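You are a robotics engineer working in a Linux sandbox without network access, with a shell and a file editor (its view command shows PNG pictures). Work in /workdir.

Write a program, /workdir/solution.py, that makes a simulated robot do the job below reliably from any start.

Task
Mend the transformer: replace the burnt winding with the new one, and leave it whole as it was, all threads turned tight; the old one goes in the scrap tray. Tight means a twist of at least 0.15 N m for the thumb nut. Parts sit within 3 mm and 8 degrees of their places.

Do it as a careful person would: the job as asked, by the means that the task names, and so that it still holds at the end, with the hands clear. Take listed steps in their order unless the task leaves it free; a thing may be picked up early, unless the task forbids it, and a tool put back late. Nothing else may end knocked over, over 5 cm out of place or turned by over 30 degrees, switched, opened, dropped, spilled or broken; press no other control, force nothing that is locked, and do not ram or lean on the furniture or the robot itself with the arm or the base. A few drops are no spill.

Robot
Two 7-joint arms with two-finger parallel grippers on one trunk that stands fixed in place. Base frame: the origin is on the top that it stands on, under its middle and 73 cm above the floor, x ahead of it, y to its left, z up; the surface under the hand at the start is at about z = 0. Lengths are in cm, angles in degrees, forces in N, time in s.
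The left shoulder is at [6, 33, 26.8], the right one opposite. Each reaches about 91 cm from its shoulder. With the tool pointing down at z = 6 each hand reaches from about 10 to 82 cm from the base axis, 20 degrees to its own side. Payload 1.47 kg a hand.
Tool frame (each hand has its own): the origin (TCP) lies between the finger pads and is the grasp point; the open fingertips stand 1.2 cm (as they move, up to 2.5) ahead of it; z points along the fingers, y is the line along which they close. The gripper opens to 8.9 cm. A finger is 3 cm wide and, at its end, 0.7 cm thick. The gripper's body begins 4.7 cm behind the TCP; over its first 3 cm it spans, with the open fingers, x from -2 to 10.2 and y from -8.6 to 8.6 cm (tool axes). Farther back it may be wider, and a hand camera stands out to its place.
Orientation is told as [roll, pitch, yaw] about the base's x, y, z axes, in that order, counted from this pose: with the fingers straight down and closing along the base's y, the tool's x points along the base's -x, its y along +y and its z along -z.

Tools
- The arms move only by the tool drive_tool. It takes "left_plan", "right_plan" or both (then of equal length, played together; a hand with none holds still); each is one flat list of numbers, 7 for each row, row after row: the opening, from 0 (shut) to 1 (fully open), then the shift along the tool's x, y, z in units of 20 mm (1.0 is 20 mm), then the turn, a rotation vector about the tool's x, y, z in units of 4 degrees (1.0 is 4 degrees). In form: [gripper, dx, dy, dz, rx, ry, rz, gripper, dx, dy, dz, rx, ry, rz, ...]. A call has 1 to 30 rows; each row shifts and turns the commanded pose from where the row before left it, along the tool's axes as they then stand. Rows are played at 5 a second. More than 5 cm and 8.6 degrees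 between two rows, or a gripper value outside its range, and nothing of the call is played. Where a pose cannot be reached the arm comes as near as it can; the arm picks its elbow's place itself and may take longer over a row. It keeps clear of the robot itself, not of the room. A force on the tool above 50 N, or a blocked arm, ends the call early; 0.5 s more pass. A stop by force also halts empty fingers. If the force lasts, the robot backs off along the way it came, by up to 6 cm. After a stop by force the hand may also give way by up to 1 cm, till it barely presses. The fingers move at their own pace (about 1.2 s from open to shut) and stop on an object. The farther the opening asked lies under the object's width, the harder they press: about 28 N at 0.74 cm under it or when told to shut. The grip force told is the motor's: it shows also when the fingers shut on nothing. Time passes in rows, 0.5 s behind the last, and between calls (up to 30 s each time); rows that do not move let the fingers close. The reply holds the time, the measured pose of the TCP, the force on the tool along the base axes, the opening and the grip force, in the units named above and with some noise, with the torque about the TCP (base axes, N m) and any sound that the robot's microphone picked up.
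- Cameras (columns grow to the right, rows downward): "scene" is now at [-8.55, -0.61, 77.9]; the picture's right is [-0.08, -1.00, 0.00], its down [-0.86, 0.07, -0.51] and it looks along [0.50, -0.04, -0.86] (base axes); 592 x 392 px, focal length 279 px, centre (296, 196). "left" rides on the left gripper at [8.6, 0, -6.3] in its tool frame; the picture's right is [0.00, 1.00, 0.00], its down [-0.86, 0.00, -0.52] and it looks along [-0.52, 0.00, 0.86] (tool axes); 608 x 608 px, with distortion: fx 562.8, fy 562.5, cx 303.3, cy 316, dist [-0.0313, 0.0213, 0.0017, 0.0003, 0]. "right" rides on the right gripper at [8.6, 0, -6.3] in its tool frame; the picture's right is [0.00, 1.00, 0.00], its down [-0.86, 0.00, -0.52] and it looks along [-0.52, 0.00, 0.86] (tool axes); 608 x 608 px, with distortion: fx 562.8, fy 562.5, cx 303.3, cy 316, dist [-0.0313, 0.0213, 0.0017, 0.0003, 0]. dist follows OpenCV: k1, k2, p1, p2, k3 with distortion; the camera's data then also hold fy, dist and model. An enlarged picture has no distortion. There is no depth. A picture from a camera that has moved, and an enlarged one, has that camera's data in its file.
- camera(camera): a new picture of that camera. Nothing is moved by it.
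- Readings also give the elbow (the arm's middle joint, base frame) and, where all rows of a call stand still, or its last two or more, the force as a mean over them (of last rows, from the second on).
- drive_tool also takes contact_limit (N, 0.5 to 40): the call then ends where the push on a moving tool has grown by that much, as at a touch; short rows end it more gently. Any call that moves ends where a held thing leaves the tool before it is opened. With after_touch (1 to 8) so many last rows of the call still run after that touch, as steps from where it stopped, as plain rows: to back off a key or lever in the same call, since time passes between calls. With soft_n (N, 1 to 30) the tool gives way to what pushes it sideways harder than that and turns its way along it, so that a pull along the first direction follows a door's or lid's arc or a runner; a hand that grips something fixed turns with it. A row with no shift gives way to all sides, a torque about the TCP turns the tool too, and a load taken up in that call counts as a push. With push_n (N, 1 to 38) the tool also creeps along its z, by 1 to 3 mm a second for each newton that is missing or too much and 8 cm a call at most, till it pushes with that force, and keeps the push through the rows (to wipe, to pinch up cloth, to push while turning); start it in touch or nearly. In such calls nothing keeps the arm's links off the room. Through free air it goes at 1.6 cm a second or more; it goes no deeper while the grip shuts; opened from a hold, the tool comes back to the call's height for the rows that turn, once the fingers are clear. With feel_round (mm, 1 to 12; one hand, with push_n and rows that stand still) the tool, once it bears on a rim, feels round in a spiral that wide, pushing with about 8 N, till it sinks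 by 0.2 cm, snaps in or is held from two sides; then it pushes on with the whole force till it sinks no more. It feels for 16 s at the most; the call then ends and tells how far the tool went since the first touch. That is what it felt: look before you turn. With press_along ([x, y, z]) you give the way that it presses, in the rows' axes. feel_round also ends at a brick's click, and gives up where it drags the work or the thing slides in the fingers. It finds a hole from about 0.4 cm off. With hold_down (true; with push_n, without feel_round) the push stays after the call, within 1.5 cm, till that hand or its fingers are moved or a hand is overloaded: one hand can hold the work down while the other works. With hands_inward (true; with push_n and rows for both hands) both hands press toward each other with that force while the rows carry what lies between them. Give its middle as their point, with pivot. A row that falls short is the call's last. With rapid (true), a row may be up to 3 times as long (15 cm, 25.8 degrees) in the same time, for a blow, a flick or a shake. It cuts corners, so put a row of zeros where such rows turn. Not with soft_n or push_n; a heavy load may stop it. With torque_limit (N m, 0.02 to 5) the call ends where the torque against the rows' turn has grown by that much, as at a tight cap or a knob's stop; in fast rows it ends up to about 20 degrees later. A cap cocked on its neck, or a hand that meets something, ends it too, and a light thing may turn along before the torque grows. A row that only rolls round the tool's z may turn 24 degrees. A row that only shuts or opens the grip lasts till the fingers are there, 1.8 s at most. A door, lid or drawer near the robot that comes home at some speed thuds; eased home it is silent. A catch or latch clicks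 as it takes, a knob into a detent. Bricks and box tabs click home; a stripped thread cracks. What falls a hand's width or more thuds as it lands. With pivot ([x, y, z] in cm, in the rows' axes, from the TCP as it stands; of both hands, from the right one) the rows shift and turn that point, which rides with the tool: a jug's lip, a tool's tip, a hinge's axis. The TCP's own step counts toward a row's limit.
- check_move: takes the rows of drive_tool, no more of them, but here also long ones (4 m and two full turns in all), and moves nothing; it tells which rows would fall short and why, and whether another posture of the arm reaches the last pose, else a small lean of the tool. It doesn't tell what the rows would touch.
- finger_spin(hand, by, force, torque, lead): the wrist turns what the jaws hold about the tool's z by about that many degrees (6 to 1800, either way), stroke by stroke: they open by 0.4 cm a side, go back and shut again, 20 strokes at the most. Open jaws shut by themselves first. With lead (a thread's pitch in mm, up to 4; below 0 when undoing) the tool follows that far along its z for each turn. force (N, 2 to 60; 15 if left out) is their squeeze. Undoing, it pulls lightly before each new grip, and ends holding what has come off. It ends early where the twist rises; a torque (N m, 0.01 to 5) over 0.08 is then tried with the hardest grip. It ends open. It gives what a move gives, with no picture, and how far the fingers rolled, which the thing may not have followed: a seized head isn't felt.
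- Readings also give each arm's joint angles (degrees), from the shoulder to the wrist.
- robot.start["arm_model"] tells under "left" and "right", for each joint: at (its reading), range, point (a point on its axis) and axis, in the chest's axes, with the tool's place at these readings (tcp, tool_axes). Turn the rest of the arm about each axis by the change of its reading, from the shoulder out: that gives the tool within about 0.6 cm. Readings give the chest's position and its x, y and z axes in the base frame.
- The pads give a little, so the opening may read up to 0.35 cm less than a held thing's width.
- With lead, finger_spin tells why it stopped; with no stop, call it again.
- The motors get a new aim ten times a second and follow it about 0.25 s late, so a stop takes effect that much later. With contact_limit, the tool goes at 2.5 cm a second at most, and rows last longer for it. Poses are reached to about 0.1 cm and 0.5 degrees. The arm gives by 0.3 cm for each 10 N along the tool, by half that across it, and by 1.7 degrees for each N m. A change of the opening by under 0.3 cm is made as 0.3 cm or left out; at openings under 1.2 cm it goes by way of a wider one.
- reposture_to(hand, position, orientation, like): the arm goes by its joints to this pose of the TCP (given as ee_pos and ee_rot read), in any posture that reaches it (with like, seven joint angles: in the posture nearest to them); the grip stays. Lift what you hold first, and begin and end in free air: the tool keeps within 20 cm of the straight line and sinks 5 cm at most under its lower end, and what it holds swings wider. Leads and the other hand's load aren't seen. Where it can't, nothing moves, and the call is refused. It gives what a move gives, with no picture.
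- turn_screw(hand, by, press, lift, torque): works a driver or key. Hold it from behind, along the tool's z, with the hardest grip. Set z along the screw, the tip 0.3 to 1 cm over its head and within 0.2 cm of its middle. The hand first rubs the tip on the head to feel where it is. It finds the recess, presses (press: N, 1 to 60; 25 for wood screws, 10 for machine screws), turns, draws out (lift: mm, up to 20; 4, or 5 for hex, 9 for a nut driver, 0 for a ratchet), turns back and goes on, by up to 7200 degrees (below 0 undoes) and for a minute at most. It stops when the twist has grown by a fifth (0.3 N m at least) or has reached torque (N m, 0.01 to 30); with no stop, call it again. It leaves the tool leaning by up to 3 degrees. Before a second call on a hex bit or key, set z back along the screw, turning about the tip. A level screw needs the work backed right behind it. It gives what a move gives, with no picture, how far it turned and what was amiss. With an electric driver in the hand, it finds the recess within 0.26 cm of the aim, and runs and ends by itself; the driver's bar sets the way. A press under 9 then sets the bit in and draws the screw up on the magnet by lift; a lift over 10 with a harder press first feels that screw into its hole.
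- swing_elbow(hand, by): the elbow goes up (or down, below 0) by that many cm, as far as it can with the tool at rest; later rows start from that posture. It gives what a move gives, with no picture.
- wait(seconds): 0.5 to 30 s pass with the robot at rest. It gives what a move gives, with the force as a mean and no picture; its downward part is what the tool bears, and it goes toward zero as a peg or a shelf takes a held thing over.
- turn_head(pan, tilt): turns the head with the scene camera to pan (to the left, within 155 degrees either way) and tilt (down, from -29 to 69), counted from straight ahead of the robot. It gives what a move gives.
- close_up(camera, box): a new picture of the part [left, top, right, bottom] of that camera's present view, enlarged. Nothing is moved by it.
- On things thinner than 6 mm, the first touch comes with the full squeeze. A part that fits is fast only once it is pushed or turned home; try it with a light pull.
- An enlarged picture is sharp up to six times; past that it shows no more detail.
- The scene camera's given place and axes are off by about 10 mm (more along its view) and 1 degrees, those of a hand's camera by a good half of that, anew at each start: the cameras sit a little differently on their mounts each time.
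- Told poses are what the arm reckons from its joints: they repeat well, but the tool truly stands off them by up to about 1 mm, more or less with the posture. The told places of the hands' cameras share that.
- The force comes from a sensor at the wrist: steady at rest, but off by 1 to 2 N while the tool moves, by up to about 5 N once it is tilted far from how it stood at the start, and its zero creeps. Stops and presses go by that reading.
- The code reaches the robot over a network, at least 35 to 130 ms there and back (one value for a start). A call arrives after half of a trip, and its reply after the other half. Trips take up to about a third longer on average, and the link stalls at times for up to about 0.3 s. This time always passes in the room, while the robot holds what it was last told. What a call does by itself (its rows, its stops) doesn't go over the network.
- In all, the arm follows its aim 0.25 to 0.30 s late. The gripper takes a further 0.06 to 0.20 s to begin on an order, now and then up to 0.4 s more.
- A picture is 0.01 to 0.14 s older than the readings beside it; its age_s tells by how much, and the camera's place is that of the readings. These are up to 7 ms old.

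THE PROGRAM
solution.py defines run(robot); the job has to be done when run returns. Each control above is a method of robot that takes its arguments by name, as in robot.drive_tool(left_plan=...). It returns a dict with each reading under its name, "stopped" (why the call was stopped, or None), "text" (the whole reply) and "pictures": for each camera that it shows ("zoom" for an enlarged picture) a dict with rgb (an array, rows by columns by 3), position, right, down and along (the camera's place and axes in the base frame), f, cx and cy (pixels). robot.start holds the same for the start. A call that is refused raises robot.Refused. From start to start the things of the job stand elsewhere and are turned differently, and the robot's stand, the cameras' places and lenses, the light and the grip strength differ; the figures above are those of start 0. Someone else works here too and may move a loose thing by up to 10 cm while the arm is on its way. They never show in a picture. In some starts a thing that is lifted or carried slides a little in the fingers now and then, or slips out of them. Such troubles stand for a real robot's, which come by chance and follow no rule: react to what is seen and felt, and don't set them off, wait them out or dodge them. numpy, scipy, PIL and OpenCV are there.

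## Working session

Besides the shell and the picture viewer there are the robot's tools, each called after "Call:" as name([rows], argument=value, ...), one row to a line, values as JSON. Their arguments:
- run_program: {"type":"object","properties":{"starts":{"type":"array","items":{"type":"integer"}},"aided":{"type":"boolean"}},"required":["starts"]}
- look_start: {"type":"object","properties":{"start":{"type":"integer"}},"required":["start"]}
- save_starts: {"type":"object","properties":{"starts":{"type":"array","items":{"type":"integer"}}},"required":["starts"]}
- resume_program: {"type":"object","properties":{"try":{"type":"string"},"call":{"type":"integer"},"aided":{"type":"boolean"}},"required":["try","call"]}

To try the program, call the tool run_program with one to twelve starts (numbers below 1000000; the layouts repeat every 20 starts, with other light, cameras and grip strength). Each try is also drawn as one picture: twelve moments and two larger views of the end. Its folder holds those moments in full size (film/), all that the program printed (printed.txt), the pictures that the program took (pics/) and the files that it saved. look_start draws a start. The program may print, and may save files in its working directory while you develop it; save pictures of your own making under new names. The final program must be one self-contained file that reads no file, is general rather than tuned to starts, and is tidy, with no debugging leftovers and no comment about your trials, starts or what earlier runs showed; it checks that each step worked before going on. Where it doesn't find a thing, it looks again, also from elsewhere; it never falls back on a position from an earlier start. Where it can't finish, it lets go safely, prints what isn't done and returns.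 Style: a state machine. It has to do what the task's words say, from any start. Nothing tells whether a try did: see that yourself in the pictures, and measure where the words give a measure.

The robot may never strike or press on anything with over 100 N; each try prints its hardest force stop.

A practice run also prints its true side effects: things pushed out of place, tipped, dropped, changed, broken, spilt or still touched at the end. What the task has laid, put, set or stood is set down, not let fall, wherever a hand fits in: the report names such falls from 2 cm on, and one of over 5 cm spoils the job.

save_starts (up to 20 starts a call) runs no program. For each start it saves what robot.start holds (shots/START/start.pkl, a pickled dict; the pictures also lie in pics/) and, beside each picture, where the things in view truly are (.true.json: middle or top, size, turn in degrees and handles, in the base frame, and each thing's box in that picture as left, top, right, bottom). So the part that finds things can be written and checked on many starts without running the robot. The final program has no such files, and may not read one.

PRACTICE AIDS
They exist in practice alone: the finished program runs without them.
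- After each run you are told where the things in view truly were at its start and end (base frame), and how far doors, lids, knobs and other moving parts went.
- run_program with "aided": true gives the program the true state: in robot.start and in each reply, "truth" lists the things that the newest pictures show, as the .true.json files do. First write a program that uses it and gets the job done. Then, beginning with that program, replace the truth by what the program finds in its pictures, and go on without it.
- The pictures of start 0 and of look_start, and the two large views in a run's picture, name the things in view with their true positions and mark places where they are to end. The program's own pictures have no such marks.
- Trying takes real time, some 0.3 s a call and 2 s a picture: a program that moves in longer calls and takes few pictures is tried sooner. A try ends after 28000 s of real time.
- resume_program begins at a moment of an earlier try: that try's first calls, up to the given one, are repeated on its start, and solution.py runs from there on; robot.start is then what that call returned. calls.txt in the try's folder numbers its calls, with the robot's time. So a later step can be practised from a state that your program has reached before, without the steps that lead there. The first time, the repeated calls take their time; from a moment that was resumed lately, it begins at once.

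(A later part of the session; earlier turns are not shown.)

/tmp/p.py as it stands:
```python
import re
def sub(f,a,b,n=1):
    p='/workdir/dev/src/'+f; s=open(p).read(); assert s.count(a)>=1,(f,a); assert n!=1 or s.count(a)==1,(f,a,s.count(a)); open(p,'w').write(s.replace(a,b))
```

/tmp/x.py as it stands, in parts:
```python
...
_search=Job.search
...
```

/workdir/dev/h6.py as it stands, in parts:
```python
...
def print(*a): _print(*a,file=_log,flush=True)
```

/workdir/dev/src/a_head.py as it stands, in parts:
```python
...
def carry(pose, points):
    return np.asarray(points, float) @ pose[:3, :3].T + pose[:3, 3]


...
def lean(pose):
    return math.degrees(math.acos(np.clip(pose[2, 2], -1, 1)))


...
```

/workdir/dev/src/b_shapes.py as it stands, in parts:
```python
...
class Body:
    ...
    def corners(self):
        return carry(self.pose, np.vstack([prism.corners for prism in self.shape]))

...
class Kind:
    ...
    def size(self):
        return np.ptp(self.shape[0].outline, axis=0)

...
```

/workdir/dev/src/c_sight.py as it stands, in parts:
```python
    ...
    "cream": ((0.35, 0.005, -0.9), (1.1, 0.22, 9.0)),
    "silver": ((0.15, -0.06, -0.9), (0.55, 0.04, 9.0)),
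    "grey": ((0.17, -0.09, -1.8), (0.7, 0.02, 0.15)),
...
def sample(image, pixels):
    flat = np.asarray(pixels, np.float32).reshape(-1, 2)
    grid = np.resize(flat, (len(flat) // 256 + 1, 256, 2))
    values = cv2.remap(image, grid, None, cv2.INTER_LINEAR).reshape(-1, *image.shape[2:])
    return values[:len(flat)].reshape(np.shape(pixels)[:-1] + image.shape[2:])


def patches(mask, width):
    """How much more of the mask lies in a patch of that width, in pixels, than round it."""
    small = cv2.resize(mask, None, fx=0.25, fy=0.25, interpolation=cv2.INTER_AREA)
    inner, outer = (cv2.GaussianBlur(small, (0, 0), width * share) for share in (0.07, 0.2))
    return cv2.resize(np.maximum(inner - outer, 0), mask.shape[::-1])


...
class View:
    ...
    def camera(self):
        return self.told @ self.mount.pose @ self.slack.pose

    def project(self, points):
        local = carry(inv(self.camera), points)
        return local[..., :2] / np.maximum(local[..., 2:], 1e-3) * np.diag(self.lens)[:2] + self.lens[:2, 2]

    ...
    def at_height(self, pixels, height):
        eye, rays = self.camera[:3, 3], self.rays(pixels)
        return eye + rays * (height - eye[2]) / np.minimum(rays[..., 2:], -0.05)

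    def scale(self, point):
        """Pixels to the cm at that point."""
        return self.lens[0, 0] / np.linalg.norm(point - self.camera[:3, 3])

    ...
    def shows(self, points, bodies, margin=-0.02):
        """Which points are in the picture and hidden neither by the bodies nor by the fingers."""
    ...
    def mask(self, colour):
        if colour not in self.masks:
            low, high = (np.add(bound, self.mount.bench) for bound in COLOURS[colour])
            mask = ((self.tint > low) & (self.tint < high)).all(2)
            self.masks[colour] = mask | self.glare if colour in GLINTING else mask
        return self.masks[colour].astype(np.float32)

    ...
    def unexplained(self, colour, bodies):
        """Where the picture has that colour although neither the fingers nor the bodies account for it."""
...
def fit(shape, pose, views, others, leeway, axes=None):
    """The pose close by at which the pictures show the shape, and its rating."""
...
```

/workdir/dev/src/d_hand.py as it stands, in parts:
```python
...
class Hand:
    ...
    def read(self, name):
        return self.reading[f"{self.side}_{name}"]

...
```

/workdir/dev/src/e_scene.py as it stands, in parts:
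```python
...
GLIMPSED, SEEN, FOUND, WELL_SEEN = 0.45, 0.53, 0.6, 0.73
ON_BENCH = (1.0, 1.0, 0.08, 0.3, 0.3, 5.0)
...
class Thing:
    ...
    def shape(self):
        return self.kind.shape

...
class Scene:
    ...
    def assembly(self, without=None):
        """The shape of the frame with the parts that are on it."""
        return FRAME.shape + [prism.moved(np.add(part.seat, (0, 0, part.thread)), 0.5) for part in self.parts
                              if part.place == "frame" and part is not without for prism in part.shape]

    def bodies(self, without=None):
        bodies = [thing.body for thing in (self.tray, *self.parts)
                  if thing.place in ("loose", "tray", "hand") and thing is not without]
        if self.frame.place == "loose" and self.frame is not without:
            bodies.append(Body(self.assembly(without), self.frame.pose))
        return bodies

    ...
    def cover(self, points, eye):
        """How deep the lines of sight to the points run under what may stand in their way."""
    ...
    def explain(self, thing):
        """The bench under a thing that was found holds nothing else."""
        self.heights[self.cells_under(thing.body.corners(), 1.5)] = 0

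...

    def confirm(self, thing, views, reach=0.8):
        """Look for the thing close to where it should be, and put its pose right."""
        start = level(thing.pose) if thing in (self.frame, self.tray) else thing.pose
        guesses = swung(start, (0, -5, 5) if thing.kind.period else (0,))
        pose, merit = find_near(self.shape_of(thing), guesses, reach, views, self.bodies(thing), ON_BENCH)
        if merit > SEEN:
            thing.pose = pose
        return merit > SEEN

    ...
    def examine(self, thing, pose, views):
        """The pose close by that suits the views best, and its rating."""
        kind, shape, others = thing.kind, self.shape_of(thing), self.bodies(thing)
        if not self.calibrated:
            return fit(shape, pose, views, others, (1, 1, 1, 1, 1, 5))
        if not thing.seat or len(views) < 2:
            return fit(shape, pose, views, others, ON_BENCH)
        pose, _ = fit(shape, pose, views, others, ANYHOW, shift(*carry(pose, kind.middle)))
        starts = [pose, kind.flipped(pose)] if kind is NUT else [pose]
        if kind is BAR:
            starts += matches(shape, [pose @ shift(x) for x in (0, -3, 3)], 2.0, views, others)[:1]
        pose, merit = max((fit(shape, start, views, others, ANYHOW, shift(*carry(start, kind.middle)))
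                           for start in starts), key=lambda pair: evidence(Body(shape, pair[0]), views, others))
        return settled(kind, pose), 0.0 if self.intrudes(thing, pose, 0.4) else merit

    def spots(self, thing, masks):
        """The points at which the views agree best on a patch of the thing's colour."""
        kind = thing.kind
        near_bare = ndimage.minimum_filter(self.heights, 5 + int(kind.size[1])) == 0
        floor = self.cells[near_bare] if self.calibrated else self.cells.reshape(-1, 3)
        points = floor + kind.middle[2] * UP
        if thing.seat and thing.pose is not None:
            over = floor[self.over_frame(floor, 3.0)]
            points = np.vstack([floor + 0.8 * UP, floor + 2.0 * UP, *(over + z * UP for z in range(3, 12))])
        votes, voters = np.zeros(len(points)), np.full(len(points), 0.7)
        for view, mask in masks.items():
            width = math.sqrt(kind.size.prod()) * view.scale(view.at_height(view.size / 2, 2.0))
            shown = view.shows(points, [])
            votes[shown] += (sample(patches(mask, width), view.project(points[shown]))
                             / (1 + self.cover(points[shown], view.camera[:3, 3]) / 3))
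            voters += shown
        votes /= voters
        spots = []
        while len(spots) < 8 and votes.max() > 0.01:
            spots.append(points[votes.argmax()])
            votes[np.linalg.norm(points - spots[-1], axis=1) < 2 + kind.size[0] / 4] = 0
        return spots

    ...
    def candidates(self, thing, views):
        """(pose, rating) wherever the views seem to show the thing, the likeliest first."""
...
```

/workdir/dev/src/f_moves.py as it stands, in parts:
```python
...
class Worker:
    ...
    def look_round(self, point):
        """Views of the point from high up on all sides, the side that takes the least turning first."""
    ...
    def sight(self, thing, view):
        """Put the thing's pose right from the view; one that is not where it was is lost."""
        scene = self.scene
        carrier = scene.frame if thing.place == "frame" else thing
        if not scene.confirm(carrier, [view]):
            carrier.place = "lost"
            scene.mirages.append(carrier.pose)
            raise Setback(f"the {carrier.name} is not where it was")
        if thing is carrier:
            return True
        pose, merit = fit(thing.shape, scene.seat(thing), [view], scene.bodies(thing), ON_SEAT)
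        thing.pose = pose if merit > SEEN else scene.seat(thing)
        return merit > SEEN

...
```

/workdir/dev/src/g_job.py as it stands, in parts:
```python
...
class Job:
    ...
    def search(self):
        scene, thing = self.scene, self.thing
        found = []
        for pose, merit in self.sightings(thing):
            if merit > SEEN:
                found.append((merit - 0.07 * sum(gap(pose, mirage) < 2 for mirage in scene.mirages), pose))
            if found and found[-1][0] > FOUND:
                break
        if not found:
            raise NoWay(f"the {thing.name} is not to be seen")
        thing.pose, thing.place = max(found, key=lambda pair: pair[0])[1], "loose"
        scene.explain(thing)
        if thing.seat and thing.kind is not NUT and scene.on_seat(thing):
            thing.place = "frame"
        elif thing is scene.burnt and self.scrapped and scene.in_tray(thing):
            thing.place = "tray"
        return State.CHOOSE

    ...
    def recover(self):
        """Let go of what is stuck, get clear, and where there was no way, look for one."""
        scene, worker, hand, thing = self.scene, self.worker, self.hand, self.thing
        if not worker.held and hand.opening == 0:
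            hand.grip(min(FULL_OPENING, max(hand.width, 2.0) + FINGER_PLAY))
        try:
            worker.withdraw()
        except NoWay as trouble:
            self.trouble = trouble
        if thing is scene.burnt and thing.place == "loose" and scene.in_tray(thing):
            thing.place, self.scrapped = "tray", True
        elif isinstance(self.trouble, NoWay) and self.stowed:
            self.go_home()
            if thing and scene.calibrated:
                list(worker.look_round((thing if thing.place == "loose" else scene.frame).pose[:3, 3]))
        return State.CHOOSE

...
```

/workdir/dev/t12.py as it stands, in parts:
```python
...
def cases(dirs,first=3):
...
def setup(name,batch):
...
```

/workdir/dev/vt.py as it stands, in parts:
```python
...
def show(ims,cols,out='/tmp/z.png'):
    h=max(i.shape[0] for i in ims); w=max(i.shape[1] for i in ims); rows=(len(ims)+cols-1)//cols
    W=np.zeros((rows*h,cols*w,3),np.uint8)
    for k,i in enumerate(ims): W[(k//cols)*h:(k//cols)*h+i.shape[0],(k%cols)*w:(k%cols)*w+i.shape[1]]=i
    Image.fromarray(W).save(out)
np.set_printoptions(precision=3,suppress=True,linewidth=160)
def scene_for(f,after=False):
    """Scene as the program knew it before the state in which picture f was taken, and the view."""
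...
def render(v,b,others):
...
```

```bash
cd /workdir; cat > /tmp/a.py <<'E'
exec(open('/workdir/dev/vt.py').read())
for d in sorted(glob.glob('runs/029_*')+glob.glob('runs/032_*')+glob.glob('runs/028_*')):
    A={'base':[],'bar':[],'core':[]}
    for f in sorted(glob.glob(d+'/v01[0-7]_*.pkl'))+sorted(glob.glob(d+'/v0*_unscrew.pkl'))[:2]:
        S,v=scene_for(f)
        if S.frame.place!='loose': continue
        b=Body(S.assembly(),S.frame.pose); r=render(v,b,[])
        if r is None: continue
        px,k=r; t=sample(v.tint,px)-S.mount.bench; gl=sample(v.glare.astype(np.float32),px)>0.5
        for n,sel in (('base',k==1),('bar',np.array([b.shape[i].colour=='silver' for i in k],bool))):
            A[n].append(t[sel&~gl])
    print(d[5:],S.mount.bench,*(f"| {n} w{np.percentile(np.vstack(A[n])[:,0],[10,50,90])} g{np.percentile(np.vstack(A[n])[:,1],[10,50,90])} l{np.percentile(np.vstack(A[n])[:,2],[10,50,90])}" for n in ('base','bar')))
E
sed -i 's/precision=3/precision=2/' dev/vt.py; python3 /tmp/a.py
```

```text
028_start14 [-0.47  0.   -0.76] | base w[0.   0.13 0.32] g[0.   0.03 0.04] l[-0.48 -0.14  0.29] | bar w[0.36 0.38 0.41] g[-0.02 -0.01  0.01] l[-0.1   0.3   0.51]
028_start16 [-0.35  0.02 -0.66] | base w[0.11 0.15 0.29] g[0.   0.03 0.04] l[-0.34 -0.12  0.19] | bar w[0.34 0.38 0.42] g[-0.02 -0.01  0.01] l[-0.06  0.35  0.49]
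028_start18 [-0.33 -0.01 -0.42] | base w[0.07 0.13 0.24] g[0.01 0.03 0.05] l[-0.55 -0.23 -0.01] | bar w[0.34 0.36 0.46] g[-0.03 -0.    0.02] l[-0.42  0.09  0.32]
028_start19 [-0.48 -0.01 -0.75] | base w[0.09 0.15 0.32] g[0.01 0.03 0.05] l[-0.31 -0.04  0.3 ] | bar w[0.36 0.38 0.42] g[-0.02 -0.01  0.01] l[-0.06  0.34  0.57]
028_start4 [-0.38  0.01 -0.56] | base w[0.08 0.13 0.3 ] g[0.01 0.04 0.05] l[-0.45 -0.18  0.21] | bar w[0.34 0.36 0.42] g[-0.02 -0.    0.01] l[-0.26  0.08  0.35]
028_start7 [-0.28 -0.   -0.83] | base w[0.07 0.13 0.3 ] g[0.01 0.04 0.05] l[-0.26 -0.02  0.32] | bar w[0.31 0.36 0.4 ] g[-0.02 -0.    0.01] l[-0.2   0.1   0.51]
029_start46 [-0.33  0.   -0.48] | base w[-0.01  0.11  0.22] g[0.02 0.04 0.05] l[-0.48 -0.2   0.03] | bar w[0.32 0.36 0.39] g[-0.02 -0.    0.01] l[-0.14  0.15  0.4 ]
029_start48 [-0.42  0.   -0.47] | base w[0.06 0.13 0.26] g[0.01 0.03 0.05] l[-0.35 -0.07  0.16] | bar w[0.25 0.36 0.42] g[-0.03 -0.    0.01] l[-0.25  0.06  0.38]
029_start49 [-0.34 -0.   -0.68] | base w[0.08 0.13 0.29] g[0.01 0.03 0.05] l[-0.32 -0.11  0.23] | bar w[0.34 0.37 0.42] g[-0.01 -0.    0.01] l[-0.1   0.25  0.34]
029_start50 [-0.41 -0.   -0.68] | base w[0.07 0.13 0.32] g[0.01 0.03 0.05] l[-0.28 -0.07  0.27] | bar w[0.35 0.37 0.42] g[-0.02 -0.01  0.01] l[-0.14  0.16  0.33]
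029_start51 [-0.46 -0.01 -0.52] | base w[0.06 0.12 0.3 ] g[0.01 0.03 0.05] l[-0.48 -0.21  0.07] | bar w[0.33 0.35 0.41] g[-0.02 -0.01  0.01] l[-0.24  0.02  0.26]
029_start52 [-0.32 -0.01 -0.79] | base w[0.08 0.13 0.28] g[0.01 0.03 0.05] l[-0.4  -0.16  0.11] | bar w[0.34 0.37 0.42] g[-0.01  0.    0.01] l[-0.14  0.21  0.58]
029_start55 [-0.35 -0.01 -0.78] | base w[0.09 0.15 0.33] g[0.01 0.03 0.05] l[-0.45 -0.1   0.34] | bar w[0.34 0.38 0.43] g[-0.01  0.    0.01] l[-0.07  0.29  0.46]
029_start57 [-0.36  0.   -0.73] | base w[0.07 0.13 0.31] g[0.01 0.03 0.05] l[-0.21 -0.01  0.32] | bar w[0.34 0.37 0.42] g[-0.01 -0.    0.01] l[0.03 0.29 0.5 ]
032_start43 [-0.37  0.01 -0.58] | base w[0.07 0.13 0.28] g[0.01 0.03 0.05] l[-0.33 -0.11  0.23] | bar w[0.3  0.35 0.4 ] g[-0.02 -0.01  0.  ] l[-0.16  0.2   0.45]
032_start60 [-0.3  -0.   -0.69] | base w[0.03 0.12 0.22] g[0.02 0.04 0.05] l[-0.33 -0.07  0.12] | bar w[0.34 0.36 0.41] g[-0.02 -0.    0.  ] l[0.01 0.35 0.63]
032_start66 [-0.39 -0.   -0.74] | base w[0.01 0.13 0.27] g[0.01 0.04 0.05] l[-0.43 -0.18  0.1 ] | bar w[0.34 0.38 0.41] g[-0.02  0.    0.01] l[-0.2   0.1   0.51]
032_start68 [-0.4   0.01 -0.63] | base w[0.08 0.14 0.31] g[0.   0.03 0.05] l[-0.42 -0.16  0.21] | bar w[0.31 0.37 0.45] g[-0.03  0.    0.02] l[-0.24  0.09  0.36]
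032_start71 [-0.31 -0.01 -0.48] | base w[0.06 0.12 0.26] g[0.01 0.03 0.05] l[-0.39 -0.16  0.1 ] | bar w[0.32 0.35 0.45] g[-0.02 -0.    0.01] l[-0.25  0.08  0.31]
032_start74 [-0.36 -0.   -0.63] | base w[0.07 0.13 0.29] g[0.01 0.04 0.05] l[-0.34 -0.11  0.28] | bar w[0.35 0.37 0.41] g[-0.02 -0.01  0.01] l[-0.07  0.27  0.46]
032_start77 [-0.46 -0.02 -0.79] | base w[0.09 0.13 0.28] g[0.01 0.03 0.05] l[-0.19 -0.02  0.27] | bar w[0.34 0.37 0.4 ] g[-0.02 -0.    0.01] l[-0.03  0.29  0.55]
```

```bash
cd /workdir; cat > /tmp/e.py <<'E'
exec(open('/tmp/p.py').read())
sub('e_scene.py','''            votes[shown] += (sample(patches(mask, width), view.project(points[shown]))
                             / (1 + self.cover(points[shown], view.camera[:3, 3]) / 3))
''','''            doubt = 0.0 if thing.pose is None else self.cover(points[shown], view.camera[:3, 3]) / 3
            votes[shown] += sample(patches(mask, width), view.project(points[shown])) / (1 + doubt)
''')
sub('c_sight.py','"silver": ((0.15, -0.06, -0.9), (0.55, 0.04, 9.0))','"silver": ((0.23, -0.06, -0.9), (0.55, 0.04, 9.0))')
E
python3 /tmp/e.py;  python3 dev/t12.py all runs/028_* runs/032_* > /tmp/rank1.txt; wc -l /tmp/rank1.txt; grep -v 'RANK 0' /tmp/rank1.txt;  python3 /tmp/a.py >/dev/null 2>&1 &
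```

```text
132 /tmp/rank1.txt
028_start14/v023 clamp bar [31.0, -2.9, 0.5] 0 views 4 / 4 RANK 2 of 8 d 4.1 0.1s
028_start16/v033 burnt winding [30.7, -9.2, 5.1] 0 views 4 / 4 RANK 1 of 8 d 1.1 0.1s
028_start19/v104 upper core [20.7, 3.0, 6.8] 0 views 4 / 4 RANK 1 of 8 d 2.0 0.1s
028_start4/v023 clamp bar [41.2, 3.8, 0.5] 180 views 4 / 4 RANK 1 of 8 d 4.2 0.1s
028_start4/v032 upper core [30.8, 3.0, 6.8] 0 views 4 / 4 RANK 1 of 8 d 2.0 0.1s
032_start43/v060 upper core [30.8, 7.9, 6.8] 0 views 4 / 4 RANK 2 of 8 d 1.1 0.1s
032_start43/v065 clamp bar [20.2, 11.8, 1.0] 90 views 4 / 4 RANK 3 of 8 d 3.8 0.1s
032_start43/v073 clamp bar [20.2, 11.8, 1.0] 90 views 3 / 5 RANK None of 8 d 5.2 0.1s
032_start43/v096 clamp bar [20.2, 11.8, 1.0] 90 views 4 / 4 RANK 4 of 8 d 4.2 0.1s
032_start43/v104 clamp bar [20.2, 11.8, 1.0] 90 views 3 / 5 RANK 7 of 8 d 4.2 0.1s
032_start43/v130 clamp bar [20.2, 11.8, 1.0] 90 views 4 / 4 RANK 4 of 8 d 4.2 0.1s
032_start43/v138 clamp bar [20.2, 11.8, 1.0] 90 views 2 / 5 RANK 6 of 8 d 3.8 0.1s
032_start43/v174 clamp bar [20.2, 11.8, 1.0] 90 views 4 / 4 RANK 4 of 8 d 4.2 0.1s
032_start43/v182 clamp bar [20.2, 11.8, 1.0] 90 views 4 / 5 RANK 7 of 8 d 3.8 0.1s
032_start43/v208 clamp bar [20.2, 11.8, 1.0] 90 views 4 / 4 RANK 4 of 8 d 4.2 0.1s
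032_start43/v216 clamp bar [20.2, 11.8, 1.0] 90 views 3 / 5 RANK None of 8 d 17.8 0.1s
032_start43/v257 clamp bar [20.2, 11.8, 1.0] 90 views 4 / 4 RANK 5 of 8 d 4.2 0.1s
032_start43/v307 clamp bar [20.2, 11.8, 1.0] 90 views 4 / 4 RANK 5 of 8 d 4.2 0.1s
032_start43/v311 clamp bar [20.2, 11.8, 1.0] 90 views 2 / 4 RANK None of 8 d 11.0 0.1s
032_start43/v315 clamp bar [20.2, 11.8, 1.0] 90 views 4 / 5 RANK 7 of 8 d 4.2 0.1s
032_start43/v340 clamp bar [20.2, 11.8, 1.0] 90 views 4 / 4 RANK 5 of 8 d 4.2 0.1s
032_start60/v025 clamp bar [41.4, -27.3, 1.0] 90 views 4 / 4 RANK 4 of 8 d 4.7 0.0s
032_start60/v029 clamp bar [41.4, -27.3, 1.0] 90 views 3 / 5 RANK 6 of 8 d 3.3 0.1s
032_start74/v052 clamp bar [31.0, -1.1, 0.5] 0 views 4 / 4 RANK 1 of 8 d 3.9 0.1s
032_start77/v059 clamp bar [20.9, -1.9, 9.1] 0 views 4 / 4 RANK 6 of 8 d 0.1 0.1s
```

```bash
cd /workdir; cat > /tmp/a.py <<'E'
__name__='x'
exec(open('/workdir/dev/t12.py').read())
ims=[]
for name,batch in (('clamp bar',sorted(glob.glob('runs/032_start60/v02[5-8]_search.pkl'))),('clamp bar',sorted(glob.glob('runs/032_start43/v06[5-8]_search.pkl')))):
    S,views,thing,T,seen=setup(name,batch)
    masks={v:v.unexplained(thing.shape[0].colour,S.bodies(thing)) for v in views}
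    spots=S.spots(thing,masks)
    for s in spots+[np.array(T['centre'],float)]: print(s,[(bool(v.shows(s[None],[])[0]),round(float(S.cover(s[None],v.camera[:3,3])[0]),1)) for v in views])
    for v in views:
        im=(v.u8*0.5+np.dstack([masks[v]]*2+[0*masks[v]])*100).astype(np.uint8)
        for k,s in enumerate(spots):
            p=tuple(v.project(s).astype(int).tolist()); cv2.circle(im,p,5,(255,0,0),-1); cv2.putText(im,str(k),(p[0]+6,p[1]),0,0.8,(255,0,0),2)
        ims.append(cv2.resize(im,None,fx=0.66,fy=0.66,interpolation=cv2.INTER_AREA))
show(ims,4)
E
python3 /tmp/a.py
```

```text
[ 10. -28.   2.] [(False, 0.0), (True, 0.0), (True, 0.0), (False, 0.0)]
[ 12. -36.   2.] [(False, 0.0), (True, 0.0), (True, 0.0), (False, 0.0)]
[ 51. -56.   2.] [(True, 0.0), (True, 0.0), (False, 0.0), (False, 0.0)]
[ 44. -56.   2.] [(True, 0.0), (True, 0.0), (False, 0.0), (False, 0.0)]
[ 42. -32.   2.] [(True, 0.0), (True, 0.0), (True, 0.0), (True, 0.0)]
[ 41. -24.   2.] [(True, 0.0), (True, 0.0), (True, 0.0), (True, 0.0)]
[ 37. -13.   2.] [(True, 0.0), (True, 0.0), (True, 0.0), (True, 0.0)]
[51.  -7.   0.8] [(False, 3.7), (False, 2.2), (True, 2.2), (True, 2.2)]
[ 41.4 -27.3   1. ] [(True, 0.0), (True, 0.0), (True, 0.0), (True, 0.0)]
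[10. 28.  2.] [(False, 0.0), (False, 0.0), (True, 0.0), (True, 0.0)]
[5. 0. 2.] [(False, 0.0), (False, 0.0), (True, 0.0), (False, 0.0)]
[45. 17.  2.] [(True, 0.0), (True, 0.0), (False, 4.5), (True, 0.0)]
[20.  8.  2.] [(True, 0.0), (True, 0.0), (True, 0.0), (True, 0.0)]
[20. 17.  2.] [(True, 0.0), (True, 0.0), (True, 0.0), (True, 0.0)]
[42.  4.  2.] [(True, 1.0), (True, 1.0), (True, 1.0), (True, 1.0)]
[48. 29.  2.] [(True, 0.0), (False, 0.0), (False, 24.0), (False, 0.0)]
[26.   4.   0.8] [(True, 0.0), (True, 0.0), (True, 0.0), (True, 0.0)]
[20.2 11.8  1. ] [(True, 0.0), (True, 0.0), (True, 0.0), (True, 0.0)]
```

View /tmp/z.png

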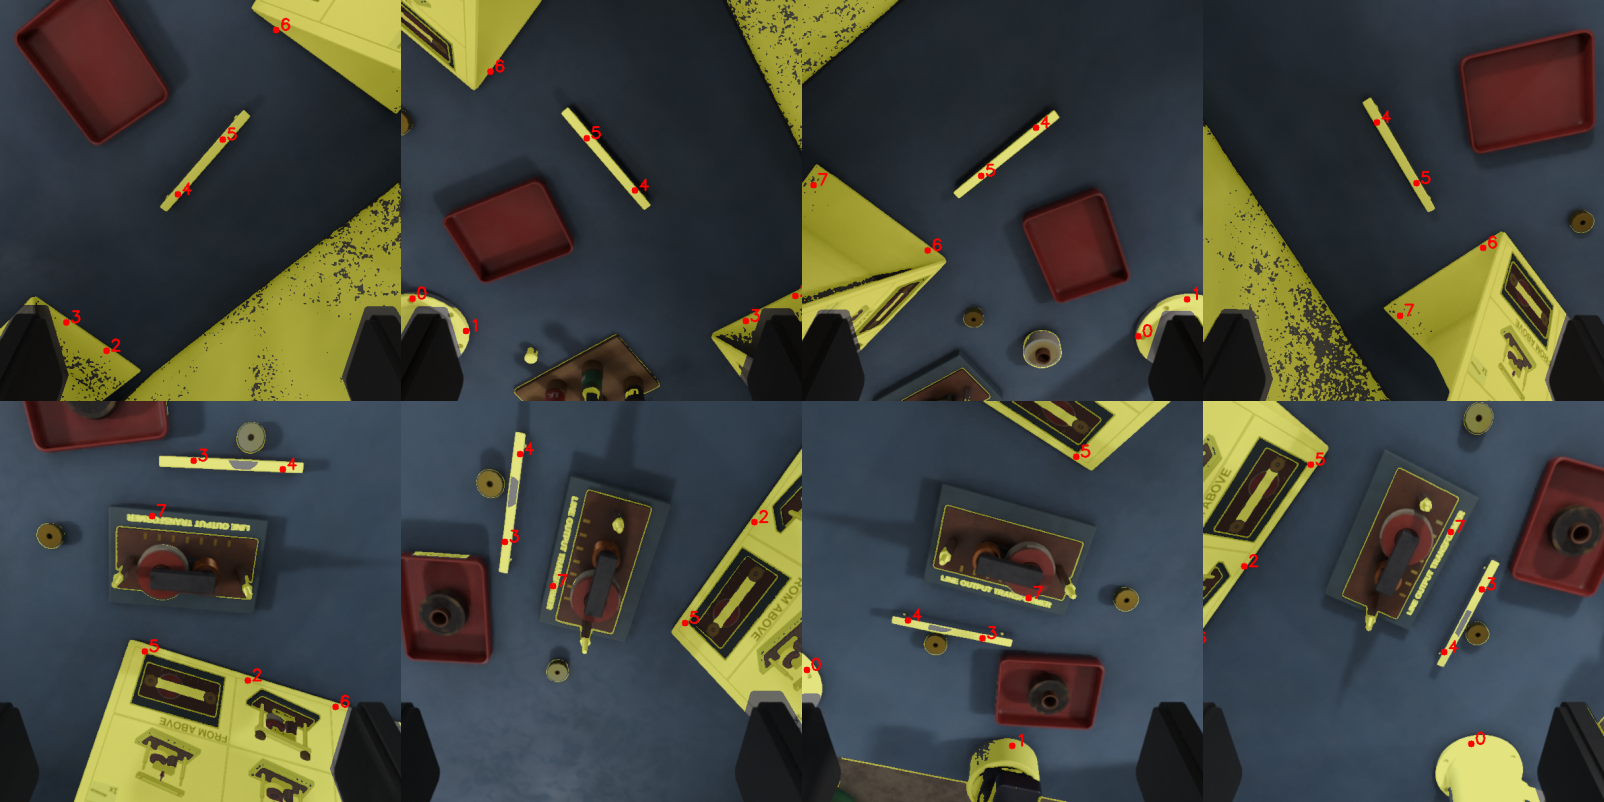

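```bash
cd /workdir; cat > /tmp/e.py <<'E'
exec(open('/tmp/p.py').read())
sub('c_sight.py','''def patches(mask, width):
    """How much more of the mask lies in a patch of that width, in pixels, than round it."""
    small = cv2.resize(mask, None, fx=0.25, fy=0.25, interpolation=cv2.INTER_AREA)
    inner, outer = (cv2.GaussianBlur(small, (0, 0), width * share) for share in (0.07, 0.2))
    return cv2.resize(np.maximum(inner - outer, 0), mask.shape[::-1])
''','''def patches(mask, width, length):
    """How well the mask forms a patch of about that size, in pixels, with little of it round about."""
    small = cv2.resize(mask, None, fx=0.25, fy=0.25, interpolation=cv2.INTER_AREA)
    inner, outer = (cv2.GaussianBlur(small, (0, 0), spread) for spread in (width / 20, math.sqrt(width * length) / 5))
    return cv2.resize(cv2.GaussianBlur(np.maximum(inner - 2 * outer, 0), (0, 0), length / 25), mask.shape[::-1])
''')
sub('e_scene.py','''            width = math.sqrt(kind.size.prod()) * view.scale(view.at_height(view.size / 2, 2.0))
''','''            size = np.sort(kind.size) * view.scale(view.at_height(view.size / 2, 2.0))
''')
sub('e_scene.py','patches(mask, width)','patches(mask, *size)')
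sub('e_scene.py','votes.max() > 0.01','votes.max() > 0.003')
E
python3 /tmp/e.py;  python3 dev/t12.py all runs/028_* runs/032_* > /tmp/rank1.txt; wc -l /tmp/rank1.txt; grep -v 'RANK 0' /tmp/rank1.txt; grep 'clamp bar' /tmp/rank1.txt | grep 'RANK 0'
```

```text
132 /tmp/rank1.txt
028_start14/v023 clamp bar [31.0, -2.9, 0.5] 0 views 4 / 4 RANK 1 of 8 d 3.1 0.1s
028_start18/v014 new winding [29.6, -4.3, 1.7] 0 views 4 / 4 RANK 1 of 8 d 0.7 0.0s
028_start18/v037 burnt winding [25.8, 10.8, 5.1] 0 views 4 / 4 RANK 1 of 8 d 1.1 0.1s
028_start19/v104 upper core [20.7, 3.0, 6.8] 0 views 4 / 4 RANK 1 of 8 d 2.0 0.1s
032_start43/v065 clamp bar [20.2, 11.8, 1.0] 90 views 4 / 4 RANK 2 of 8 d 3.8 0.1s
032_start43/v073 clamp bar [20.2, 11.8, 1.0] 90 views 3 / 5 RANK 4 of 8 d 2.8 0.1s
032_start43/v096 clamp bar [20.2, 11.8, 1.0] 90 views 4 / 4 RANK 2 of 8 d 3.8 0.1s
032_start43/v104 clamp bar [20.2, 11.8, 1.0] 90 views 3 / 5 RANK 5 of 8 d 0.8 0.1s
032_start43/v130 clamp bar [20.2, 11.8, 1.0] 90 views 4 / 4 RANK 2 of 8 d 3.8 0.1s
032_start43/v138 clamp bar [20.2, 11.8, 1.0] 90 views 2 / 5 RANK 5 of 8 d 2.8 0.1s
032_start43/v174 clamp bar [20.2, 11.8, 1.0] 90 views 4 / 4 RANK 2 of 8 d 3.8 0.1s
032_start43/v182 clamp bar [20.2, 11.8, 1.0] 90 views 4 / 5 RANK 5 of 8 d 3.8 0.1s
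032_start43/v208 clamp bar [20.2, 11.8, 1.0] 90 views 4 / 4 RANK 2 of 8 d 3.2 0.1s
032_start43/v216 clamp bar [20.2, 11.8, 1.0] 90 views 3 / 5 RANK 3 of 8 d 2.2 0.1s
032_start43/v257 clamp bar [20.2, 11.8, 1.0] 90 views 4 / 4 RANK 2 of 8 d 3.8 0.1s
032_start43/v307 clamp bar [20.2, 11.8, 1.0] 90 views 4 / 4 RANK 2 of 8 d 3.8 0.1s
032_start43/v311 clamp bar [20.2, 11.8, 1.0] 90 views 2 / 4 RANK 1 of 8 d 1.2 0.1s
032_start43/v315 clamp bar [20.2, 11.8, 1.0] 90 views 4 / 5 RANK 4 of 8 d 3.2 0.1s
032_start43/v340 clamp bar [20.2, 11.8, 1.0] 90 views 4 / 4 RANK 2 of 8 d 3.8 0.1s
032_start60/v025 clamp bar [41.4, -27.3, 1.0] 90 views 4 / 4 RANK 1 of 8 d 2.8 0.0s
032_start60/v029 clamp bar [41.4, -27.3, 1.0] 90 views 3 / 5 RANK 3 of 8 d 2.8 0.1s
028_start19/v099 clamp bar [9.1, 13.1, 0.5] 0 views 4 / 4 RANK 0 of 8 d 1.9 0.1s
028_start4/v023 clamp bar [41.2, 3.8, 0.5] 180 views 4 / 4 RANK 0 of 8 d 3.2 0.1s
028_start4/v027 clamp bar [41.2, 3.8, 0.5] 180 views 4 / 4 RANK 0 of 8 d 2.2 0.1s
028_start7/v030 clamp bar [27.0, -19.0, 0.5] 0 views 4 / 4 RANK 0 of 8 d 3.0 0.1s
032_start68/v038 clamp bar [42.9, 1.0, 0.5] 0 views 4 / 4 RANK 0 of 8 d 2.0 0.1s
032_start74/v052 clamp bar [31.0, -1.1, 0.5] 0 views 4 / 4 RANK 0 of 8 d 2.9 0.1s
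032_start77/v027 clamp bar [9.0, 13.0, 0.5] 0 views 4 / 4 RANK 0 of 8 d 2.0 0.1s
032_start77/v059 clamp bar [20.9, -1.9, 9.1] 0 views 4 / 4 RANK 0 of 8 d 3.9 0.1s
```

```bash
cd /workdir; python3 /tmp/a.py | cut -c1-90; cat > /tmp/e.py <<'E'
exec(open('/tmp/p.py').read())
sub('e_scene.py','np.full(len(points), 0.7)','np.full(len(points), 2.0)')
E
python3 /tmp/e.py;  python3 dev/t12.py all runs/028_* runs/032_* > /tmp/rank1.txt; wc -l /tmp/rank1.txt; grep -v 'RANK 0' /tmp/rank1.txt
```

```text
[ 10. -28.   2.] [(False, 0.0), (True, 0.0), (True, 0.0), (False, 0.0)]
[ 42. -30.   2.] [(True, 0.0), (True, 0.0), (True, 0.0), (True, 0.0)]
[ 12. -36.   2.] [(False, 0.0), (True, 0.0), (True, 0.0), (False, 0.0)]
[ 41.  -24.    0.8] [(True, 0.0), (True, 0.0), (True, 0.0), (True, 0.0)]
[ 44. -56.   2.] [(True, 0.0), (True, 0.0), (False, 0.0), (False, 0.0)]
[ 51. -56.   2.] [(True, 0.0), (True, 0.0), (False, 0.0), (False, 0.0)]
[ 38.  -60.    0.8] [(False, 0.0), (True, 0.0), (False, 1.7), (False, 0.0)]
[ 15. -31.   2.] [(False, 0.0), (True, 0.0), (True, 0.0), (False, 0.0)]
[ 41.4 -27.3   1. ] [(True, 0.0), (True, 0.0), (True, 0.0), (True, 0.0)]
[5. 0. 2.] [(False, 0.0), (False, 0.0), (True, 0.0), (False, 0.0)]
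[10. 28.  2.] [(False, 0.0), (False, 0.0), (True, 0.0), (True, 0.0)]
[20.   8.   0.8] [(True, 0.0), (True, 0.0), (True, 0.0), (True, 0.0)]
[20. 17.  2.] [(True, 0.0), (True, 0.0), (True, 0.0), (True, 0.0)]
[26.   5.   0.8] [(True, 0.0), (True, 0.0), (True, 0.0), (True, 0.0)]
[ 2.  -5.   0.8] [(False, 4.7), (False, 4.7), (True, 0.0), (False, 0.0)]
[23.  8.  7.] [(True, 0.0), (True, 0.0), (True, 0.0), (True, 0.0)]
[41.  3.  2.] [(True, 0.0), (True, 0.0), (True, 0.0), (True, 0.0)]
[20.2 11.8  1. ] [(True, 0.0), (True, 0.0), (True, 0.0), (True, 0.0)]
132 /tmp/rank1.txt
032_start43/v073 clamp bar [20.2, 11.8, 1.0] 90 views 3 / 5 RANK 3 of 8 d 3.8 0.1s
032_start43/v104 clamp bar [20.2, 11.8, 1.0] 90 views 3 / 5 RANK 2 of 8 d 0.8 0.1s
032_start43/v138 clamp bar [20.2, 11.8, 1.0] 90 views 2 / 5 RANK 3 of 8 d 2.8 0.1s
032_start43/v182 clamp bar [20.2, 11.8, 1.0] 90 views 4 / 5 RANK 2 of 8 d 3.8 0.1s
032_start43/v216 clamp bar [20.2, 11.8, 1.0] 90 views 3 / 5 RANK 3 of 8 d 2.2 0.1s
032_start43/v311 clamp bar [20.2, 11.8, 1.0] 90 views 2 / 4 RANK 2 of 8 d 1.2 0.1s
032_start43/v315 clamp bar [20.2, 11.8, 1.0] 90 views 4 / 5 RANK 3 of 8 d 1.2 0.1s
032_start60/v029 clamp bar [41.4, -27.3, 1.0] 90 views 3 / 5 RANK 2 of 8 d 2.8 0.1s
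```

View /tmp/z.png

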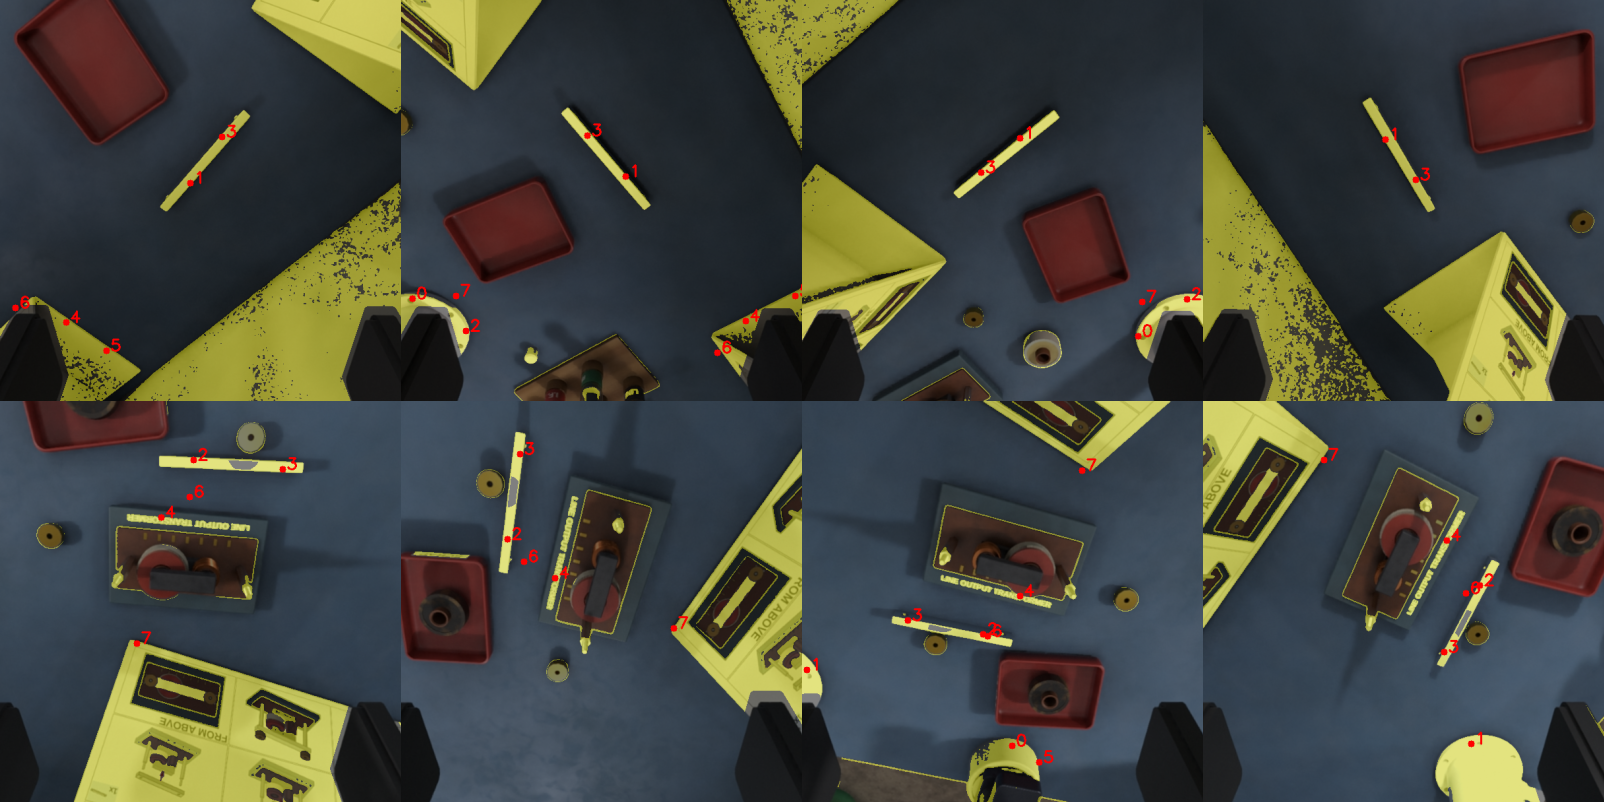

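```bash
cd /workdir; cat > /tmp/e.py <<'E'
exec(open('/tmp/p.py').read())
sub('e_scene.py','''        if not thing.seat or len(views) < 2:
            return fit(shape, pose, views, others, ON_BENCH)
''','''        if not thing.seat or len(views) < 2:
            pose, merit = fit(shape, pose, views, others, ON_BENCH)
            return pose, merit * (0.8 if len(views) < 2 else 1.0)
''')
sub('g_job.py','''        thing.pose, thing.place = max(found, key=lambda pair: pair[0])[1], "loose"
        scene.explain(thing)
''','''        known = thing.pose is not None
        (merit, thing.pose), thing.place = max(found, key=lambda pair: pair[0]), "loose"
        if merit > WELL_SEEN or not known:
            scene.explain(thing)
''')
sub('g_job.py','''            if thing and scene.calibrated:
                list(worker.look_round((thing if thing.place == "loose" else scene.frame).pose[:3, 3]))
''','''            if thing in scene.parts and thing.place == "loose":
                scene.lose(thing)
            elif scene.calibrated:
                list(worker.look_round(scene.frame.pose[:3, 3]))
''')
sub('f_moves.py','''            carrier.place = "lost"
            scene.mirages.append(carrier.pose)
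''','''            scene.lose(carrier)
''')
sub('e_scene.py','''    def confirm(self, thing, views, reach=0.8):''','''    def lose(self, thing):
        """The thing is to be sought anew, with some doubt about the place where it seemed to be."""
        thing.place = "lost"
        self.mirages.append(thing.pose)

    def confirm(self, thing, views, reach=0.8):''')
E
python3 /tmp/e.py
cat > dev/t13.py <<'E'
# dev: full candidates over recorded searches
__name__='x'
exec(open('/workdir/dev/t12.py').read())
for name,batch in cases(sys.argv[3:],int(sys.argv[2])):
    if sys.argv[1]!='all' and not re.search(sys.argv[1],name): continue
    S,views,thing,T,seen=setup(name,batch)
    if not T or seen<2: continue
    t0=time.process_time(); F=S.candidates(thing,views)
    c=Body(thing.shape,np.eye(4)).corners(); mid=(c.min(0)+c.max(0))/2
    e=np.linalg.norm(carry(F[0][0],mid)-T['centre']) if F else 99
    print(batch[0][5:-11],name,T['centre'],T['tilt'],'views',seen,'/',len(views),'OK ' if e<0.5 else 'BAD','err %.2f'%e,'lean %.0f'%lean(F[0][0]) if F else '',[round(m,2) for _,m in F[:3]],'%.1fs'%(time.process_time()-t0),flush=True)
E
(OMP_NUM_THREADS=1 python3 dev/t13.py all 2 runs/028_* > /tmp/c1.txt 2>&1 &) ; (OMP_NUM_THREADS=1 python3 dev/t13.py all 2 runs/032_* > /tmp/c2.txt 2>&1 &); sed -n '365,400p' runs/032_start71/log.txt | cut -c1-300; ls runs/032_start71/s*.pkl | tr '\n' ' '
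```

```text
309 check_move {right: 26}  every row is in reach
310 D {right: 26} t=540.9 p=[16.18,8.13,34.44] r=[0.2,7.9,17.7] F=[-0.2,0.3,0.4] M=[-0.04,-0.05,-0.01] w=8.85 g=0.0 J=[-35,18,118,105,-9,87,-112] 
311 camera v040_search
312 check_move {right: 19}  every row is in reach
313 D {right: 19} t=545.8 p=[17.64,11.62,34.41] r=[-0.4,7.9,-62.0] F=[0.2,-0.4,0.3] M=[0.06,0.03,-0.02] w=8.85 g=0.1 J=[-49,14,128,108,-6,75,-37] 
314 camera v041_search
315 check_move {right: 21}  every row is in reach
316 D {right: 21} t=551.0 p=[21.62,10.35,34.36] r=[-0.1,8.0,-152.5] F=[-0.4,-0.1,0.3] M=[0.01,-0.05,-0.01] w=8.85 g=0.1 J=[-64,11,141,108,-13,75,53] 
317 camera v042_search
318 check_move {right: 19}  every row is in reach
319 D {right: 19} t=555.9 p=[20.89,6.64,34.41] r=[-0.2,8.2,128.0] F=[0.1,0.2,0.1] M=[-0.03,0.02,-0.02] w=8.85 g=0.1 J=[-70,9,146,105,-11,87,130] 
320 camera v043_search
   # confirm True [0.81] transformer mid=[30.69,8.03,5.27] yaw=-90.1 lean=0.1 TRUE [30.8, 8.0, 5.3] yaw=-90.0 tilt=0 err=[-0.11,0.03,-0.03]
   # candidates first thumb nut 1.9s [0.82, 0.81, 0.66, 0.45, 0.42, 0.41] ['first thumb nut mid=[5.04,7.14,1.27] yaw=-128.9 lean=90.0 TRUE [5.1, 7.1, 1.3] yaw=51.0 tilt=90 err=[-0.06,0.04,-0.03]']
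321 check_move {right: 9}  every row is in reach
322 D {right: 9} t=562.1 p=[8.44,5.28,34.43] r=[0.0,8.0,144.8] F=[0.2,0.4,0.3] M=[-0.05,0.04,-0.02] w=8.85 g=0.0 J=[-59,16,154,112,-13,88,133] 
323 camera v044_search
324 check_move {right: 19}  every row is in reach
325 D {right: 19} t=567.0 p=[8.12,9.13,34.4] r=[-0.3,7.9,-135.0] F=[0.4,-0.3,0.4] M=[0.03,0.06,-0.01] w=8.85 g=0.0 J=[-44,21,142,115,-20,77,58] 
326 camera v045_search
327 check_move {right: 21}  every row is in reach
328 D {right: 21} t=572.3 p=[3.87,9.11,34.39] r=[0.1,8.0,-45.1] F=[-0.3,0.1,0.0] M=[-0.01,-0.03,-0.02] w=8.85 g=0.0 J=[-21,31,127,115,-22,78,-23] 
329 camera v046_search
330 check_move {right: 19}  every row is in reach
331 D {right: 19} t=577.1 p=[3.51,5.3,34.46] r=[0.1,7.9,35.2] F=[0.1,0.1,0.4] M=[-0.02,0.01,-0.01] w=8.85 g=0.0 J=[-2,46,121,110,-31,96,-90] 
332 camera v047_search
   # confirm True [0.8] transformer mid=[30.72,8.07,5.34] yaw=-90.3 lean=0.2 TRUE [30.8, 8.0, 5.3] yaw=-90.0 tilt=0 err=[-0.08,0.07,0.04]
   # candidates first thumb nut 1.8s [0.81, 0.81, 0.67, 0.43, 0.42, 0.41] ['first thumb nut mid=[5.05,7.19,1.27] yaw=-129.0 lean=90.0 TRUE [5.1, 7.1, 1.3] yaw=51.0 tilt=90 err=[-0.05,0.09,-0.03]']
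== pick first thumb nut call=332 real=367
333 D {right: 1} t=580.7 p=[3.53,5.27,37.0] r=[0.1,7.9,35.2] F=[-0.2,0.1,0.3] M=[-0.02,-0.03,-0.01] w=8.85 g=0.1 J=[-1,45,122,106,-29,100,-90] 
334 D {right: 3} t=581.9 p=[4.12,-3.09,37.01] r=[0.0,7.7,35.0] F=[0.3,0.3,-0.1] M=[-0.05,0.04,-0.01] w=8.85 g=0.1 J=[-13,55,137,119,-27,104,-84] 
335 reposture_to {hand: right, position: [26.0, -16.0, 36.0], orientation: [0.0, 12.000000000000004, -90.0], like: [40.36453657309736, 0.0, 0.0, 95.0, 0.0, 90.0, -49.635463426902675]} t=585.5 p=[25.96,-16.05,35.96] r=[-0.2,12.2,-90.1] F=[0.0,-0.1,0.5] M=[0.0,0.0,-0.02] w=8.85 g=0.0 J=[32,-48,-1,136,
336 check_move {right: 19}  right hand would fall short: row 18, 19 (row 18: the arm would meet the robot's body; short by 3.7 cm and 0.0 degrees; no clear posture reaches the last pose from here)
!! setback no way to the place for the first thumb nut
== recover first thumb nut call=336 real=373
337 D {right: 2} t=588.2 p=[25.96,-16.04,36.46] r=[-0.1,12.1,-90.0] F=[0.3,0.5,0.1] M=[-0.08,0.05,-0.01] w=8.85 g=0.2 J=[32,-48,-1,135,10,86,-59] 
runs/032_start71/s0000_stow.pkl runs/032_start71/s0007_survey.pkl runs/032_start71/s0022_calibrate.pkl runs/032_start71/s0034_search.pkl runs/032_start71/s0046_search.pkl runs/032_start71/s0058_unscrew.pkl runs/032_start71/s0132_set_down.pkl runs/032_start71/s0137_recover.pkl runs/032_start71/s0139_search.pkl runs/032_start71/s0163_pick.pkl runs/032_start71/s0174_set_down.pkl runs/032_start71/s0183_search.pkl runs/032_start71/s0195_pick.pkl runs/032_start71/s0206_set_down.pkl runs/032_start71/s0214_search.pkl runs/032_start71/s0226_unscrew.pkl runs/032_start71/s0301_set_down.pkl runs/032_start71/s0306_recover.pkl runs/032_start71/s0308_search.pkl runs/032_start71/s0332_pick.pkl runs/032_start71/s0336_recover.pkl runs/032_start71/s0352_pick.pkl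 runs/032_start71/s0356_recover.pkl runs/032_start71/s0372_pick.pkl runs/032_start71/s0376_recover.pkl runs/032_start71/s0392_pick.pkl runs/032_start71/s0396_recover.pkl runs/032_start71/s0412_pick.pkl runs/032_start71/s0416_recover.pkl runs/032_start71/s0432_pick.pkl runs/032_start71/s0436_recover.pkl runs/032_start71/s0452_pick.pkl runs/032_start71/s0456_recover.pkl runs/032_start71/s0472_pick.pkl runs/032_start71/s0476_recover.pkl runs/032_start71/s0492_finish.pkl runs/032_start71/s0492_give_up.pkl 
```

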